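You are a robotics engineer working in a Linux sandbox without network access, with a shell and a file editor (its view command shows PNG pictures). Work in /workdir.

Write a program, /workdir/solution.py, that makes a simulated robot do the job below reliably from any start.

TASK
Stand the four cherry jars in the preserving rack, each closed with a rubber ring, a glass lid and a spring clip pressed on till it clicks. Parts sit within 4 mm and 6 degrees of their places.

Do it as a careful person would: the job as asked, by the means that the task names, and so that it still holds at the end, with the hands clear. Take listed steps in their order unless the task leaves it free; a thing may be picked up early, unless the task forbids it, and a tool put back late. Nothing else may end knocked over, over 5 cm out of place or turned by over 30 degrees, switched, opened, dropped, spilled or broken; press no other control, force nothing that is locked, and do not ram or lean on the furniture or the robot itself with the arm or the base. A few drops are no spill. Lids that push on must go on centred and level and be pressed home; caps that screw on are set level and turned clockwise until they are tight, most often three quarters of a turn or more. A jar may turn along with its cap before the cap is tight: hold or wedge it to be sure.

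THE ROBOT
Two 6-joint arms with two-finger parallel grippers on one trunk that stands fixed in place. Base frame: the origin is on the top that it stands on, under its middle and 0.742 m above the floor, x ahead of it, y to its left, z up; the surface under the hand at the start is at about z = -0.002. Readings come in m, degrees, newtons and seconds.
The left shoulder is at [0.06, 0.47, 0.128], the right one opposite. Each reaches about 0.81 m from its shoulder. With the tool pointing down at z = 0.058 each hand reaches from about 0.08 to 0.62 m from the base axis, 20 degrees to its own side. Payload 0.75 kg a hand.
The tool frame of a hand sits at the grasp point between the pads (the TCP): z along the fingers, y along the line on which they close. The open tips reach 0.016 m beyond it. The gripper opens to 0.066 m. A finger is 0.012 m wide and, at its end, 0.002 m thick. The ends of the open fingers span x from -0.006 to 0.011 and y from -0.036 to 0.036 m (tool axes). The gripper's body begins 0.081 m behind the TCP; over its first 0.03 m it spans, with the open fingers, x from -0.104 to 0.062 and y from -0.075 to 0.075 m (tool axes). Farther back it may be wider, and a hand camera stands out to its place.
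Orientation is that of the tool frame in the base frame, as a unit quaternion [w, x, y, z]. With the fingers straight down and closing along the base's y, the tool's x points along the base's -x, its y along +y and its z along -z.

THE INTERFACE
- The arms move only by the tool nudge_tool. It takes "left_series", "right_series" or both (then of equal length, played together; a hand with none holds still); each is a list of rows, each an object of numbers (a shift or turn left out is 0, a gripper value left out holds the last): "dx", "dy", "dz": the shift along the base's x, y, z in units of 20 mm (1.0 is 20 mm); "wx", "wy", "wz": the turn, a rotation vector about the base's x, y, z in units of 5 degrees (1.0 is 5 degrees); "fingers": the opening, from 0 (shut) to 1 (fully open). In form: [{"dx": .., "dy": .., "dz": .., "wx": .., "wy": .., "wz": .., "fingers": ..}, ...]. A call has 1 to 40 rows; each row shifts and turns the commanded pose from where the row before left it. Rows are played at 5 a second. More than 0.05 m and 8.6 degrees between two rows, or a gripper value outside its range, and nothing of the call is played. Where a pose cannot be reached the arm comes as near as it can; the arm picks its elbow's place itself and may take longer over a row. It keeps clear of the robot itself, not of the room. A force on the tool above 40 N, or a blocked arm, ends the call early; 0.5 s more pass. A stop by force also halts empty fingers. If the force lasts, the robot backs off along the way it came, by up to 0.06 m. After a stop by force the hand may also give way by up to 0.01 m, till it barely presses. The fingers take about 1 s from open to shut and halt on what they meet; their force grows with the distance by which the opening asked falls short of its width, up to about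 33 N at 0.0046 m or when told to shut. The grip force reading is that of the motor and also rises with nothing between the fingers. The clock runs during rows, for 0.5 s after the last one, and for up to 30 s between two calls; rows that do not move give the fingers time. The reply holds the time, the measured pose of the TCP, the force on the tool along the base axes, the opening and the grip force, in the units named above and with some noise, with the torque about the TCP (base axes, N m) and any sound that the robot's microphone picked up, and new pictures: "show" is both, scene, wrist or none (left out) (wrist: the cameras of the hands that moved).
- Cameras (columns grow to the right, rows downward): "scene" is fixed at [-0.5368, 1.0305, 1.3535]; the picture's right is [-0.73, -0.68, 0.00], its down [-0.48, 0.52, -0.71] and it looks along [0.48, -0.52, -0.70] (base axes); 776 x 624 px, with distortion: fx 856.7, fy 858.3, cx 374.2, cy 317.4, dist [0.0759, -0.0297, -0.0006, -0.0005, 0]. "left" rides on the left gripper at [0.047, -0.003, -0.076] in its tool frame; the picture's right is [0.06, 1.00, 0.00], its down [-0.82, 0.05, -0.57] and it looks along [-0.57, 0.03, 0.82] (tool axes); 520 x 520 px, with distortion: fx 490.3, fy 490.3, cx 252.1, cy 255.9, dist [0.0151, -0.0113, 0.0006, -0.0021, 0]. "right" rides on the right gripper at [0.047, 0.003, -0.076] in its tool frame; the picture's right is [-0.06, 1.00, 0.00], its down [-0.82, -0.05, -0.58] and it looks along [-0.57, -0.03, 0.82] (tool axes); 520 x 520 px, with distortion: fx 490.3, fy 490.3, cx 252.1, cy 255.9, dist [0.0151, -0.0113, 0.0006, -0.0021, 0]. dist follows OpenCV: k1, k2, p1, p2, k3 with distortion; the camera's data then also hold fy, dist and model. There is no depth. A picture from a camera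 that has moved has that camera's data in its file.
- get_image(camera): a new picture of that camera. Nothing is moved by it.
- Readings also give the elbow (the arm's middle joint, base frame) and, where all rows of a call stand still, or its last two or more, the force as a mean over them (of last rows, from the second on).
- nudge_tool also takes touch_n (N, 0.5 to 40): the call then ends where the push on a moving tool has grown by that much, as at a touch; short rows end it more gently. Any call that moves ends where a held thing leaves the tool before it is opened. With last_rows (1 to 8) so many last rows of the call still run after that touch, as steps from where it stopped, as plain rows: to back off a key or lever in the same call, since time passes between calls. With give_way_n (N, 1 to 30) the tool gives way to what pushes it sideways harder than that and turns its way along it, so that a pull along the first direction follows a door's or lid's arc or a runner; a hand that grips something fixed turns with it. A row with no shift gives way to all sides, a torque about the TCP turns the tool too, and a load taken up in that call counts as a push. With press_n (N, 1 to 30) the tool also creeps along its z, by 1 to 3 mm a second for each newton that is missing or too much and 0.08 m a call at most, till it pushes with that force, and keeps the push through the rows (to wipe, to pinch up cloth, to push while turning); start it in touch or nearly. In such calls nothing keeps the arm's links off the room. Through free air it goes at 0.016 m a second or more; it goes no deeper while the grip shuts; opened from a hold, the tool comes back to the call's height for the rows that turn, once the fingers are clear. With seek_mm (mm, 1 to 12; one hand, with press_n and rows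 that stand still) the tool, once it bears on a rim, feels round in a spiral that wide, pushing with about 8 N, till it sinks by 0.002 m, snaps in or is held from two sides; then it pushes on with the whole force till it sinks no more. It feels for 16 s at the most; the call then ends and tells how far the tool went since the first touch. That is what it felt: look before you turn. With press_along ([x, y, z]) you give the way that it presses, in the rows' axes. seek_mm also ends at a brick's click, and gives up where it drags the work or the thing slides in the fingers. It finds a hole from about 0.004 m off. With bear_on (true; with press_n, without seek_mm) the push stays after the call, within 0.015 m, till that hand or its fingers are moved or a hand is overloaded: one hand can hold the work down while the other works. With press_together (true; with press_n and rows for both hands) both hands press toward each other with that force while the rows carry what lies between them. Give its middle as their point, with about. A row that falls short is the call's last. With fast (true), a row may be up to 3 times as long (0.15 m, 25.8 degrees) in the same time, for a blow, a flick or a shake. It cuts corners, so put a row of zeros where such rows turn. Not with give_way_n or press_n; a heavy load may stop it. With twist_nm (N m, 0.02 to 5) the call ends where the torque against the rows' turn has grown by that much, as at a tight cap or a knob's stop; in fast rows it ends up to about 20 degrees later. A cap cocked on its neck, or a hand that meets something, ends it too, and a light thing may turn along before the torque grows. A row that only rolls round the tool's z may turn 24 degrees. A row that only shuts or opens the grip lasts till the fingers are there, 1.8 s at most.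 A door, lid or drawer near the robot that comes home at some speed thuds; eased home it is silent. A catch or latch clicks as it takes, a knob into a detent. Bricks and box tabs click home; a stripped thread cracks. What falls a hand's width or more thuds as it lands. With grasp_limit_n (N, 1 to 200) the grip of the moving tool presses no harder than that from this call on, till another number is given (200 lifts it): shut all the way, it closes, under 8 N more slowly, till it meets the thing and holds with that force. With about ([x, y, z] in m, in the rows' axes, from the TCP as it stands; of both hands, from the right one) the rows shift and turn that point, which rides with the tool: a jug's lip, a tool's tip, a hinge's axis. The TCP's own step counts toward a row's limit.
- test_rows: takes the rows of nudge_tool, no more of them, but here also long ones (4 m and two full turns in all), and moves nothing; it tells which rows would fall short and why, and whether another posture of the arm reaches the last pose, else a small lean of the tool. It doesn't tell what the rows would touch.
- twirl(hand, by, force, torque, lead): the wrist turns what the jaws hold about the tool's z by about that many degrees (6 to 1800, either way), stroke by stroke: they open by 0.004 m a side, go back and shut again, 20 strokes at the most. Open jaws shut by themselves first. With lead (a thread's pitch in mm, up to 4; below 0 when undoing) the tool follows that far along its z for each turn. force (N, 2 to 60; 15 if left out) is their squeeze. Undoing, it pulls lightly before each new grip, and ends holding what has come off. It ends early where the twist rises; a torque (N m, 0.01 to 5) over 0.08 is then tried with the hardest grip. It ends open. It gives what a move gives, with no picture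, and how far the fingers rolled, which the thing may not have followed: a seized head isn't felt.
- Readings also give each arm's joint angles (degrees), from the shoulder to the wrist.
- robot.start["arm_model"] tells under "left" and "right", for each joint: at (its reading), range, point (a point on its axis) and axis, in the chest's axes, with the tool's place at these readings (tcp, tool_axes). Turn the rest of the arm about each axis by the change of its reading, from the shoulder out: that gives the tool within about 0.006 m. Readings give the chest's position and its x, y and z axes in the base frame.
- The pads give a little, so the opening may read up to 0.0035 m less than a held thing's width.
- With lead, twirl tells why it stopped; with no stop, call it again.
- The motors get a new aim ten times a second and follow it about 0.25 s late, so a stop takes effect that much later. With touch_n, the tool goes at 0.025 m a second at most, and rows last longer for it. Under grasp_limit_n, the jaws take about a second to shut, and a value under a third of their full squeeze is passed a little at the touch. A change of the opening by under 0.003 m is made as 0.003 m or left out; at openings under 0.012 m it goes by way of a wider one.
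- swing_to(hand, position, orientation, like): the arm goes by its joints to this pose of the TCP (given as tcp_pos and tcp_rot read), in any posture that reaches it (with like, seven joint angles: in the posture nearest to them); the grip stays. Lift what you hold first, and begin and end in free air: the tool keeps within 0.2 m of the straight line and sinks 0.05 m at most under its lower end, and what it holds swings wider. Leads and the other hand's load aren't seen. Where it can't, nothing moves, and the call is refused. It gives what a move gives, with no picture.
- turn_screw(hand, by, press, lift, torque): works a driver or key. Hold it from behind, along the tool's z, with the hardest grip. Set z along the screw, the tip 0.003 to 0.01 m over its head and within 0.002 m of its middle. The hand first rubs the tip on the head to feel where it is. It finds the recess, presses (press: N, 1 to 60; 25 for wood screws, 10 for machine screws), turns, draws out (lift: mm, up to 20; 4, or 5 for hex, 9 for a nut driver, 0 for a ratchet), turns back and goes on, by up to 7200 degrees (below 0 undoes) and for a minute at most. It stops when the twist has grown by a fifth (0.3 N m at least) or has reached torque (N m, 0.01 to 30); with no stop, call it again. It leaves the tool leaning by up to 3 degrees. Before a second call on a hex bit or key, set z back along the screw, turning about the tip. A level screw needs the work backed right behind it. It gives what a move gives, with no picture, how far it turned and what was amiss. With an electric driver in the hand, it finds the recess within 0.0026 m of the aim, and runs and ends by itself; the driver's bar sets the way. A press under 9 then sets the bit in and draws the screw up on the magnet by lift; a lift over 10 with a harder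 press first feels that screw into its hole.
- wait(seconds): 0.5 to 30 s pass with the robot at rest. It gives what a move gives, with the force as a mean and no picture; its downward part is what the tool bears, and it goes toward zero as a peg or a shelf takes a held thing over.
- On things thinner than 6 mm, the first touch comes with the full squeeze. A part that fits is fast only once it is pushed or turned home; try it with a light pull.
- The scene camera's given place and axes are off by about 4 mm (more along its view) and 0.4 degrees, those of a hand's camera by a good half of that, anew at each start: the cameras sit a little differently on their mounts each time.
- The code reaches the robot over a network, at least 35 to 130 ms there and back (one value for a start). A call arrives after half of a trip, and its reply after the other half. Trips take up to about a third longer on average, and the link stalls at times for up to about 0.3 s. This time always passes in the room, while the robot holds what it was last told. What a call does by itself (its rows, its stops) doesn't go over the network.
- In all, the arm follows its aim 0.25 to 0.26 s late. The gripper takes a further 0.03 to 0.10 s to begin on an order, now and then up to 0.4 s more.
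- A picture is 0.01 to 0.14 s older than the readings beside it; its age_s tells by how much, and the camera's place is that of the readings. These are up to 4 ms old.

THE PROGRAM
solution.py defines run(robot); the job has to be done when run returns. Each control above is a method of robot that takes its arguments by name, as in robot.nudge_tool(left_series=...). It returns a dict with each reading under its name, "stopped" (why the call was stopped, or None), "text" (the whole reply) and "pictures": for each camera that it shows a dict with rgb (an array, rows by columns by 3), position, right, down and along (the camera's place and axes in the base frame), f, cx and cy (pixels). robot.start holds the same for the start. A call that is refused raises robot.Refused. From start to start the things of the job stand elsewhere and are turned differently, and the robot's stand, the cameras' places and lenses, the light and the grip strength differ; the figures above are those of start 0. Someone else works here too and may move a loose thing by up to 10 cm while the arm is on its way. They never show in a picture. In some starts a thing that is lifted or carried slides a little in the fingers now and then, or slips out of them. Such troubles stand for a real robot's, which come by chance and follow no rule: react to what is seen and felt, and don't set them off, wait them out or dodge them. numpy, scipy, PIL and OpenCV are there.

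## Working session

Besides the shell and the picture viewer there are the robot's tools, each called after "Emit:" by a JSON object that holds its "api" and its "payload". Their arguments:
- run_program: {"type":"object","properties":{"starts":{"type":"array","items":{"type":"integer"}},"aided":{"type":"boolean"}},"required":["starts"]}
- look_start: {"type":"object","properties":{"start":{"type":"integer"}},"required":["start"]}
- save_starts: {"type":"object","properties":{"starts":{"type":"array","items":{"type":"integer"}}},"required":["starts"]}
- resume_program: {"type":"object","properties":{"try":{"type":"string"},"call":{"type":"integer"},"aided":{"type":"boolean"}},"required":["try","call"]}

Start 0 reads:
time: 0.0
left_tcp_pos: [0.2733, 0.0992, 0.2979]
left_tcp_rot: [-0.003, 0.001, 1.0, 0.006]
left_contact_force: [-0.1, -0.6, -0.7]
left_moment: [0.0, 0.0, 0.0]
left_finger_gap: 0.066
left_finger_force: 0.1
left_joint angles: [60.1, 17.8, 0.0, 52.3, 0.0, 110.7, 60.0]
left_elbow: [0.1342, 0.341, 0.396]
right_tcp_pos: [0.3043, -0.1821, 0.2631]
right_tcp_rot: [-0.004, 0.0, 1.0, -0.005]
right_contact_force: [-0.2, -0.3, -0.5]
right_moment: [0.02, 0.0, -0.02]
right_finger_gap: 0.066
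right_finger_force: 0.1
right_joint angles: [49.7, 4.6, 0.0, 77.7, 0.0, 98.5, 49.6]
right_elbow: [0.1141, -0.4068, 0.4219]
chest position: [-0.0, -0.0, 0.1281]
chest axes: [[1.0, -0.0005, 0.0], [0.0005, 1.0, 0.0], [0.0, 0.0, 1.0]]
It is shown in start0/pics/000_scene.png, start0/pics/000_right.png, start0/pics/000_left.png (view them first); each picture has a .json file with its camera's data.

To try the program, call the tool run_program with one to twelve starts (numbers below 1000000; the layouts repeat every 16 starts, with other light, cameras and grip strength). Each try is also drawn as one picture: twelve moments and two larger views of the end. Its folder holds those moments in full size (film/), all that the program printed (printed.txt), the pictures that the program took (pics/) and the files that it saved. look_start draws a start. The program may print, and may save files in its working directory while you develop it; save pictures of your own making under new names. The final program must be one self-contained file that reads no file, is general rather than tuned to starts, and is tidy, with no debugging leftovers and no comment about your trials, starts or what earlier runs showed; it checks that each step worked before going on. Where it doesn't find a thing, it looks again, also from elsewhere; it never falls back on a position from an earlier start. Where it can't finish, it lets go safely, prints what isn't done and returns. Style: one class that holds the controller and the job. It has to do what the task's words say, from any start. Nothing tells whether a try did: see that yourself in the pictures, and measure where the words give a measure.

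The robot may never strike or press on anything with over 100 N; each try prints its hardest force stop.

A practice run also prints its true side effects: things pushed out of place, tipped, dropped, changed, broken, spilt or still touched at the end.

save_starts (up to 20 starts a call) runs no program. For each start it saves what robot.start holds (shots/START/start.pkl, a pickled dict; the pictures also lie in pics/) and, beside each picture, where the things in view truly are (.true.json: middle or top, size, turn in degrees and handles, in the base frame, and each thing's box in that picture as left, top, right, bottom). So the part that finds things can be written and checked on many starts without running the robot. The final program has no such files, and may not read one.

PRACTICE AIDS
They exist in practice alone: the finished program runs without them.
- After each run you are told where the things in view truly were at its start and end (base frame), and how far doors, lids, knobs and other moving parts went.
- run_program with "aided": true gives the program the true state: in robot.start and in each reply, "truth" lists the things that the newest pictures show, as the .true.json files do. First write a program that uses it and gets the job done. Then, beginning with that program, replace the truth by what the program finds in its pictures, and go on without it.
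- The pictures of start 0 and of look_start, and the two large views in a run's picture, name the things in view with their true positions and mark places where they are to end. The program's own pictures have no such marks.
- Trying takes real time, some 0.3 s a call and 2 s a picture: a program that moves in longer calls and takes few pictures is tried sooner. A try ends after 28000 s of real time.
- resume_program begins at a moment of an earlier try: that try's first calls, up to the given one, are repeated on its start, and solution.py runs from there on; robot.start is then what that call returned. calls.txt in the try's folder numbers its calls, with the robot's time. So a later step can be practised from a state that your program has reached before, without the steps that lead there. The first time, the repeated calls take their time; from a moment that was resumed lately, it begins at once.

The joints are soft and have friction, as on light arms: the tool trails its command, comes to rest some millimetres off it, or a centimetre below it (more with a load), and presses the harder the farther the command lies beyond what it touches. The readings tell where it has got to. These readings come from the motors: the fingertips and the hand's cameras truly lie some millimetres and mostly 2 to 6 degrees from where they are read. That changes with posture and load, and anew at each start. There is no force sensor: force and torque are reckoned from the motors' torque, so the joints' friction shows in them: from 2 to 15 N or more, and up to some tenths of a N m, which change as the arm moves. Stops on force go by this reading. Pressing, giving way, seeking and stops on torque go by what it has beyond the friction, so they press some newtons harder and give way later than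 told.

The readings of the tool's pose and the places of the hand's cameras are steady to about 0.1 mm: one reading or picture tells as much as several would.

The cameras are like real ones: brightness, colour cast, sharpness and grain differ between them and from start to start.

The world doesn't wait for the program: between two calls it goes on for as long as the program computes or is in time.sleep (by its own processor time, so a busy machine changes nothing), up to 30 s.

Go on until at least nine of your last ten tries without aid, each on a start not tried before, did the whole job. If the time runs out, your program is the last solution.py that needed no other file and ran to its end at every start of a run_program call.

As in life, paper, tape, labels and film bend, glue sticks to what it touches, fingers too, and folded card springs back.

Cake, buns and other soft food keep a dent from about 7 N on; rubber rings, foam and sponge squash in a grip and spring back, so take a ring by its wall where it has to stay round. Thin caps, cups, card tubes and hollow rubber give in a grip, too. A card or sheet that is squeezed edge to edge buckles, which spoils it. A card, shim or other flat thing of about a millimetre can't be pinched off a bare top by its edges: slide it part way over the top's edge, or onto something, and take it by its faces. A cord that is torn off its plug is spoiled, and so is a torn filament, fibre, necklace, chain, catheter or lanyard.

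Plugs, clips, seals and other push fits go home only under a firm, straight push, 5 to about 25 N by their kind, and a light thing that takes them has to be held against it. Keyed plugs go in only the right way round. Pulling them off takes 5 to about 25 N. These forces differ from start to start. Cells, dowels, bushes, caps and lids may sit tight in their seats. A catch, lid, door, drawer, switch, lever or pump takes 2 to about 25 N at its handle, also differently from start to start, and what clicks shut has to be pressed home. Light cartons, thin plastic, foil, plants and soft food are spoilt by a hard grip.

```bash
cd /workdir; ls -laR . | head -50; cat start0/pics/*.json; nproc; python3 -c "import cv2, scipy, numpy; print(cv2.__version__, scipy.__version__, numpy.__version__)"
```

```text
.:
total 16
drwxr-xr-x  4 agent agent 4096 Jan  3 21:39 .
drwxr-xr-x 22 root  root  4096 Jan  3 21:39 ..
drwxr-xr-x  2 agent agent 4096 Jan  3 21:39 pics
drwxr-xr-x  3 agent agent 4096 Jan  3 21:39 start0

./pics:
total 8
drwxr-xr-x 2 agent agent 4096 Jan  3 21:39 .
drwxr-xr-x 4 agent agent 4096 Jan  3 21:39 ..

./start0:
total 12
drwxr-xr-x 3 agent agent 4096 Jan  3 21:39 .
drwxr-xr-x 4 agent agent 4096 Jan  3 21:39 ..
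drwxr-xr-x 2 agent agent 4096 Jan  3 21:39 pics

./start0/pics:
total 1548
drwxr-xr-x 2 agent agent   4096 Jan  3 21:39 .
drwxr-xr-x 3 agent agent   4096 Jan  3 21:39 ..
-rw-r--r-- 1 agent agent    275 Jan  1  1970 000_left.json
-rw-r--r-- 1 agent agent 479440 Jan  1  1970 000_left.png
-rw-r--r-- 1 agent agent    280 Jan  1  1970 000_right.json
-rw-r--r-- 1 agent agent 340952 Jan  1  1970 000_right.png
-rw-r--r-- 1 agent agent    280 Jan  1  1970 000_scene.json
-rw-r--r-- 1 agent agent 734797 Jan  1  1970 000_scene.png
{"position": [0.2268, 0.0957, 0.3738], "right": [-0.0584, 0.9983, 0.0129], "down": [0.8206, 0.0407, 0.57], "along": [0.5685, 0.0439, -0.8215], "f": 490.3, "cx": 252.1, "cy": 255.9, "fy": 490.3, "dist": [0.0151, -0.0113, 0.0006, -0.0021, 0], "model": "radial", "age_s": 0.023}{"position": [0.2579, -0.1788, 0.3398], "right": [0.0594, 0.9982, -0.0092], "down": [0.8222, -0.0436, 0.5675], "along": [0.5661, -0.0412, -0.8233], "f": 490.3, "cx": 252.1, "cy": 255.9, "fy": 490.3, "dist": [0.0151, -0.0113, 0.0006, -0.0021, 0], "model": "radial", "age_s": 0.023}{"position": [-0.5368, 1.0305, 1.3535], "right": [-0.7347, -0.6784, 0.0], "down": [-0.4758, 0.5153, -0.7128], "along": [0.4836, -0.5237, -0.7013], "f": 856.7, "cx": 374.2, "cy": 317.4, "fy": 858.3, "dist": [0.0759, -0.0297, -0.0006, -0.0005, 0], "model": "radial", "age_s": 0.044}2
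4.12.0 1.16.1 2.3.5
```

View /workdir/start0/pics/000_scene.png

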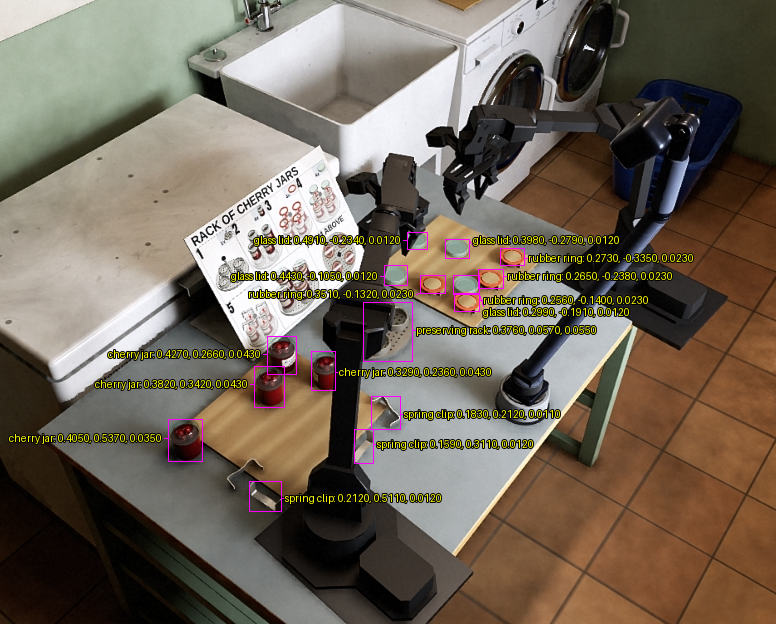

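View /workdir/start0/pics/000_right.png

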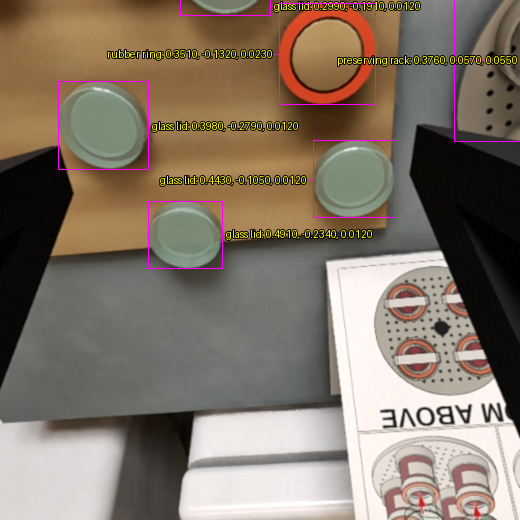

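View /workdir/start0/pics/000_left.png

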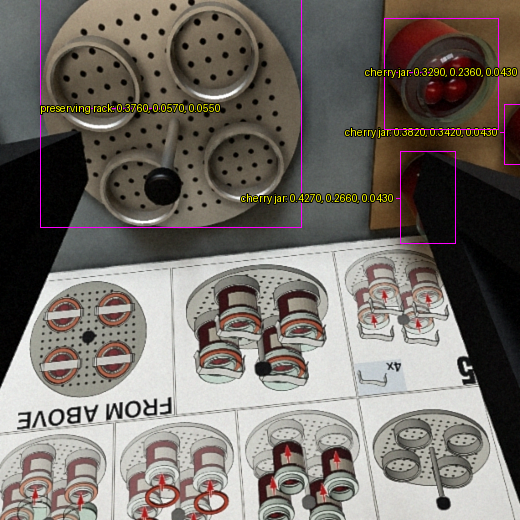

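Emit:
{"api": "save_starts", "payload": {"starts": [0,1,2,3,4,5,6,7,8,9,10,11,12,13,14,15]}}

```text
shots/0: start.pkl, pics/000_scene.true.json, pics/000_right.true.json, pics/000_left.true.json
shots/1: start.pkl, pics/000_scene.true.json, pics/000_right.true.json, pics/000_left.true.json
shots/2: start.pkl, pics/000_scene.true.json, pics/000_right.true.json, pics/000_left.true.json
shots/3: start.pkl, pics/000_scene.true.json, pics/000_right.true.json, pics/000_left.true.json
shots/4: start.pkl, pics/000_scene.true.json, pics/000_right.true.json, pics/000_left.true.json
shots/5: start.pkl, pics/000_scene.true.json, pics/000_right.true.json, pics/000_left.true.json
shots/6: start.pkl, pics/000_scene.true.json, pics/000_right.true.json, pics/000_left.true.json
shots/7: start.pkl, pics/000_scene.true.json, pics/000_right.true.json, pics/000_left.true.json
shots/8: start.pkl, pics/000_scene.true.json, pics/000_right.true.json, pics/000_left.true.json
shots/9: start.pkl, pics/000_scene.true.json, pics/000_right.true.json, pics/000_left.true.json
shots/10: start.pkl, pics/000_scene.true.json, pics/000_right.true.json, pics/000_left.true.json
shots/11: start.pkl, pics/000_scene.true.json, pics/000_right.true.json, pics/000_left.true.json
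shots/12: start.pkl, pics/000_scene.true.json, pics/000_right.true.json, pics/000_left.true.json
shots/13: start.pkl, pics/000_scene.true.json, pics/000_right.true.json, pics/000_left.true.json
shots/14: start.pkl, pics/000_scene.true.json, pics/000_right.true.json, pics/000_left.true.json
shots/15: start.pkl, pics/000_scene.true.json, pics/000_right.true.json, pics/000_left.true.json
```

Emit:
{"api": "look_start", "payload": {"start": 1}}

```text
time: 0.0
left_tcp_pos: [0.2889, 0.0308, 0.2576]
left_tcp_rot: [-0.003, 0.0, 1.0, 0.006]
left_contact_force: [-0.1, 0.7, -1.4]
left_moment: [0.01, -0.01, 0.01]
left_finger_gap: 0.066
left_finger_force: 0.1
left_joint angles: [62.5, 35.7, 0.0, 30.7, 0.0, 114.4, 62.4]
left_elbow: [0.1629, 0.2721, 0.3372]
right_tcp_pos: [0.4124, -0.3854, 0.2593]
right_tcp_rot: [-0.005, 0.0, 1.0, -0.002]
right_contact_force: [-0.2, 0.8, -0.5]
right_moment: [-0.01, -0.01, 0.01]
right_finger_gap: 0.066
right_finger_force: 0.1
right_joint angles: [13.5, 1.3, 0.0, 82.5, 0.0, 96.9, 13.5]
right_elbow: [0.1251, -0.4539, 0.4271]
chest position: [0.0001, -0.0001, 0.1281]
chest axes: [[1.0, -0.0001, 0.0], [0.0001, 1.0, 0.0], [0.0, 0.0, 1.0]]
pictures: runs/002_start1/pics/000_scene.png, runs/002_start1/pics/000_right.png, runs/002_start1/pics/000_left.png
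```

```bash
cd /workdir; cat shots/0/pics/000_scene.true.json; echo; python3 -c "
import pickle
d=pickle.load(open('shots/0/start.pkl','rb'))
for k,v in d.items():
    if k=='pictures':
        for c,p in v.items(): print(c,{a:(b if a!='rgb' else b.shape) for a,b in p.items()})
    else: print(k,':',v)
"
```

```text
{"time_s": 0.0, "things": [{"name": "preserving rack", "centre": [0.376, 0.057, 0.055], "size": [0.194, 0.194, 0.114], "yaw": -76.0, "tilt": 0, "foot_top_z": [-0.002, 0.112], "box": [363, 302, 412, 361]}, {"name": "cherry jar", "centre": [0.427, 0.266, 0.043], "size": [0.058, 0.058, 0.073], "yaw": -85.0, "tilt": 0, "foot_top_z": [0.006, 0.079], "box": [267, 336, 296, 374]}, {"name": "rubber ring", "centre": [0.256, -0.14, 0.023], "size": [0.057, 0.057, 0.002], "yaw": -85.0, "tilt": 0, "foot_top_z": [0.022, 0.025], "box": [454, 293, 479, 311]}, {"name": "glass lid", "centre": [0.491, -0.234, 0.012], "size": [0.058, 0.058, 0.012], "yaw": -49.0, "tilt": 0, "foot_top_z": [0.006, 0.018], "box": [407, 232, 427, 249]}, {"name": "cherry jar", "centre": [0.382, 0.342, 0.043], "size": [0.058, 0.058, 0.073], "yaw": 75.0, "tilt": 0, "foot_top_z": [0.006, 0.079], "box": [254, 366, 284, 407]}, {"name": "rubber ring", "centre": [0.265, -0.238, 0.023], "size": [0.057, 0.057, 0.002], "yaw": -85.0, "tilt": 0, "foot_top_z": [0.022, 0.025], "box": [478, 269, 503, 288]}, {"name": "glass lid", "centre": [0.299, -0.191, 0.012], "size": [0.058, 0.058, 0.012], "yaw": -178.0, "tilt": 0, "foot_top_z": [0.006, 0.018], "box": [453, 275, 479, 294]}, {"name": "cherry jar", "centre": [0.405, 0.537, 0.035], "size": [0.058, 0.058, 0.073], "yaw": 118.0, "tilt": 0, "foot_top_z": [-0.002, 0.071], "box": [168, 419, 202, 461]}, {"name": "rubber ring", "centre": [0.273, -0.335, 0.023], "size": [0.057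, 0.057, 0.002], "yaw": -85.0, "tilt": 0, "foot_top_z": [0.022, 0.025], "box": [500, 248, 524, 265]}, {"name": "glass lid", "centre": [0.443, -0.105, 0.012], "size": [0.058, 0.058, 0.012], "yaw": -37.0, "tilt": 0, "foot_top_z": [0.006, 0.018], "box": [384, 265, 407, 285]}, {"name": "cherry jar", "centre": [0.329, 0.236, 0.043], "size": [0.058, 0.058, 0.073], "yaw": 140.0, "tilt": 0, "foot_top_z": [0.006, 0.079], "box": [311, 351, 335, 390]}, {"name": "rubber ring", "centre": [0.351, -0.132, 0.023], "size": [0.057, 0.057, 0.002], "yaw": -85.0, "tilt": 0, "foot_top_z": [0.022, 0.025], "box": [420, 275, 445, 293]}, {"name": "glass lid", "centre": [0.398, -0.279, 0.012], "size": [0.058, 0.058, 0.012], "yaw": 107.0, "tilt": 0, "foot_top_z": [0.006, 0.018], "box": [445, 239, 469, 258]}, {"name": "spring clip", "centre": [0.212, 0.511, 0.012], "size": [0.067, 0.014, 0.028], "yaw": -173.0, "tilt": 180, "foot_top_z": [-0.002, 0.026], "box": [249, 481, 281, 511]}, {"name": "spring clip", "centre": [0.183, 0.212, 0.011], "size": [0.067, 0.014, 0.028], "yaw": -13.0, "tilt": 90, "foot_top_z": [-0.002, 0.024], "box": [371, 396, 400, 429]}, {"name": "spring clip", "centre": [0.159, 0.311, 0.012], "size": [0.067, 0.014, 0.028], "yaw": -81.0, "tilt": 180, "foot_top_z": [-0.002, 0.026], "box": [354, 429, 373, 463]}]}
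stopped : None
text : time: 0.0
left_tcp_pos: [0.2733, 0.0992, 0.2979]
left_tcp_rot: [-0.003, 0.001, 1.0, 0.006]
left_contact_force: [-0.1, -0.6, -0.7]
left_moment: [0.0, 0.0, 0.0]
left_finger_gap: 0.066
left_finger_force: 0.1
left_joint angles: [60.1, 17.8, 0.0, 52.3, 0.0, 110.7, 60.0]
left_elbow: [0.1342, 0.341, 0.396]
right_tcp_pos: [0.3043, -0.1821, 0.2631]
right_tcp_rot: [-0.004, 0.0, 1.0, -0.005]
right_contact_force: [-0.2, -0.3, -0.5]
right_moment: [0.02, 0.0, -0.02]
right_finger_gap: 0.066
right_finger_force: 0.1
right_joint angles: [49.7, 4.6, 0.0, 77.7, 0.0, 98.5, 49.6]
right_elbow: [0.1141, -0.4068, 0.4219]
chest position: [-0.0, -0.0, 0.1281]
chest axes: [[1.0, -0.0005, 0.0], [0.0005, 1.0, 0.0], [0.0, 0.0, 1.0]]
time : 0.0
left_tcp_pos : [0.2733, 0.0992, 0.2979]
left_tcp_rot : [-0.003, 0.001, 1.0, 0.006]
left_contact_force : [-0.1, -0.6, -0.7]
left_moment : [0.0, 0.0, 0.0]
left_finger_gap : 0.066
left_finger_force : 0.1
left_joint angles : [60.1, 17.8, 0.0, 52.3, 0.0, 110.7, 60.0]
left_elbow : [0.1342, 0.341, 0.396]
right_tcp_pos : [0.3043, -0.1821, 0.2631]
right_tcp_rot : [-0.004, 0.0, 1.0, -0.005]
right_contact_force : [-0.2, -0.3, -0.5]
right_moment : [0.02, 0.0, -0.02]
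right_finger_gap : 0.066
right_finger_force : 0.1
right_joint angles : [49.7, 4.6, 0.0, 77.7, 0.0, 98.5, 49.6]
right_elbow : [0.1141, -0.4068, 0.4219]
chest position : [-0.0, -0.0, 0.1281]
chest axes : [[1.0, -0.0005, 0.0], [0.0005, 1.0, 0.0], [0.0, 0.0, 1.0]]
scene {'position': array([-0.5368,  1.0305,  1.3535]), 'right': array([-0.7347, -0.6784,  0.    ]), 'down': array([-0.4758,  0.5153, -0.7128]), 'along': array([ 0.4836, -0.5237, -0.7013]), 'f': 856.7, 'cx': 374.2, 'cy': 317.4, 'fy': 858.3, 'dist': array([ 0.0759, -0.0297, -0.0006, -0.0005,  0.    ]), 'model': 'radial', 'age_s': 0.044, 'rgb': (624, 776, 3)}
right {'position': array([ 0.2579, -0.1788,  0.3398]), 'right': array([ 0.0594,  0.9982, -0.0092]), 'down': array([ 0.8222, -0.0436,  0.5675]), 'along': array([ 0.5661, -0.0412, -0.8233]), 'f': 490.3, 'cx': 252.1, 'cy': 255.9, 'fy': 490.3, 'dist': array([ 0.0151, -0.0113,  0.0006, -0.0021,  0.    ]), 'model': 'radial', 'age_s': 0.023, 'rgb': (520, 520, 3)}
left {'position': array([0.2268, 0.0957, 0.3738]), 'right': array([-0.0584,  0.9983,  0.0129]), 'down': array([0.8206, 0.0407, 0.57  ]), 'along': array([ 0.5685,  0.0439, -0.8215]), 'f': 490.3, 'cx': 252.1, 'cy': 255.9, 'fy': 490.3, 'dist': array([ 0.0151, -0.0113,  0.0006, -0.0021,  0.    ]), 'model': 'radial', 'age_s': 0.023, 'rgb': (520, 520, 3)}
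arm_model : {'left': {'at': [60.11, 17.76, 0.0, 52.35, 0.0, 110.65, 59.99], 'range': [[-175.0, 175.0], [-104.0, 70.0], [0.0, 0.0], [2.0, 178.0], [-175.0, 175.0], [-105.0, 126.0], [-175.0, 175.0]], 'point': [[0.06, 0.47, -0.048], [0.06, 0.47, 0.0], [0.06, 0.47, 0.0], [0.1339, 0.3415, 0.2676], [0.2276, 0.1784, 0.3356], [0.2744, 0.0969, 0.3696], [0.2737, 0.0981, 0.2649]], 'axis': [[0.0, 0.0, -1.0], [0.867, 0.4983, 0.0], [0.0, 0.0, 0.0], [0.867, 0.4983, 0.0], [-0.4686, 0.8153, -0.3402], [0.867, 0.4983, -0.0001], [0.0066, -0.0115, 0.9999]], 'slides': [False, False, False, False, False, False, False], 'tcp': [0.2732, 0.0992, 0.1699], 'tool_axes': [[-1.0, 0.0014, 0.0059], [0.0015, 0.9999, 0.0114], [-0.0059, 0.0114, -0.9999]]}, 'right': {'at': [49.68, 4.55, 0.0, 77.73, 0.04, 98.49, 49.61], 'range': [[-175.0, 175.0], [-104.0, 70.0], [0.0, 0.0], [2.0, 178.0], [-175.0, 175.0], [-105.0, 126.0], [-175.0, 175.0]], 'point': [[0.06, -0.47, -0.048], [0.06, -0.47, 0.0], [0.06, -0.47, 0.0], [0.1138, -0.4066, 0.2944], [0.2421, -0.2555, 0.3212], [0.3062, -0.1799, 0.3347], [0.3052, -0.1809, 0.2299]], 'axis': [[0.0, 0.0, 1.0], [-0.7624, 0.6471, 0.0], [0.0, 0.0, 0.0], [-0.7624, 0.6471, 0.0], [0.6412, 0.7555, 0.1343], [-0.7625, 0.647, 0.0007], [-0.0092, -0.0098, -0.9999]], 'slides': [False, False, False, False, False, False, False], 'tcp': [0.3044, -0.1819, 0.1349], 'tool_axes': [[-1.0, -0.0004, 0.0084], [-0.0005, 1.0, -0.0098], [-0.0084, -0.0098, -0.9999]]}}
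```

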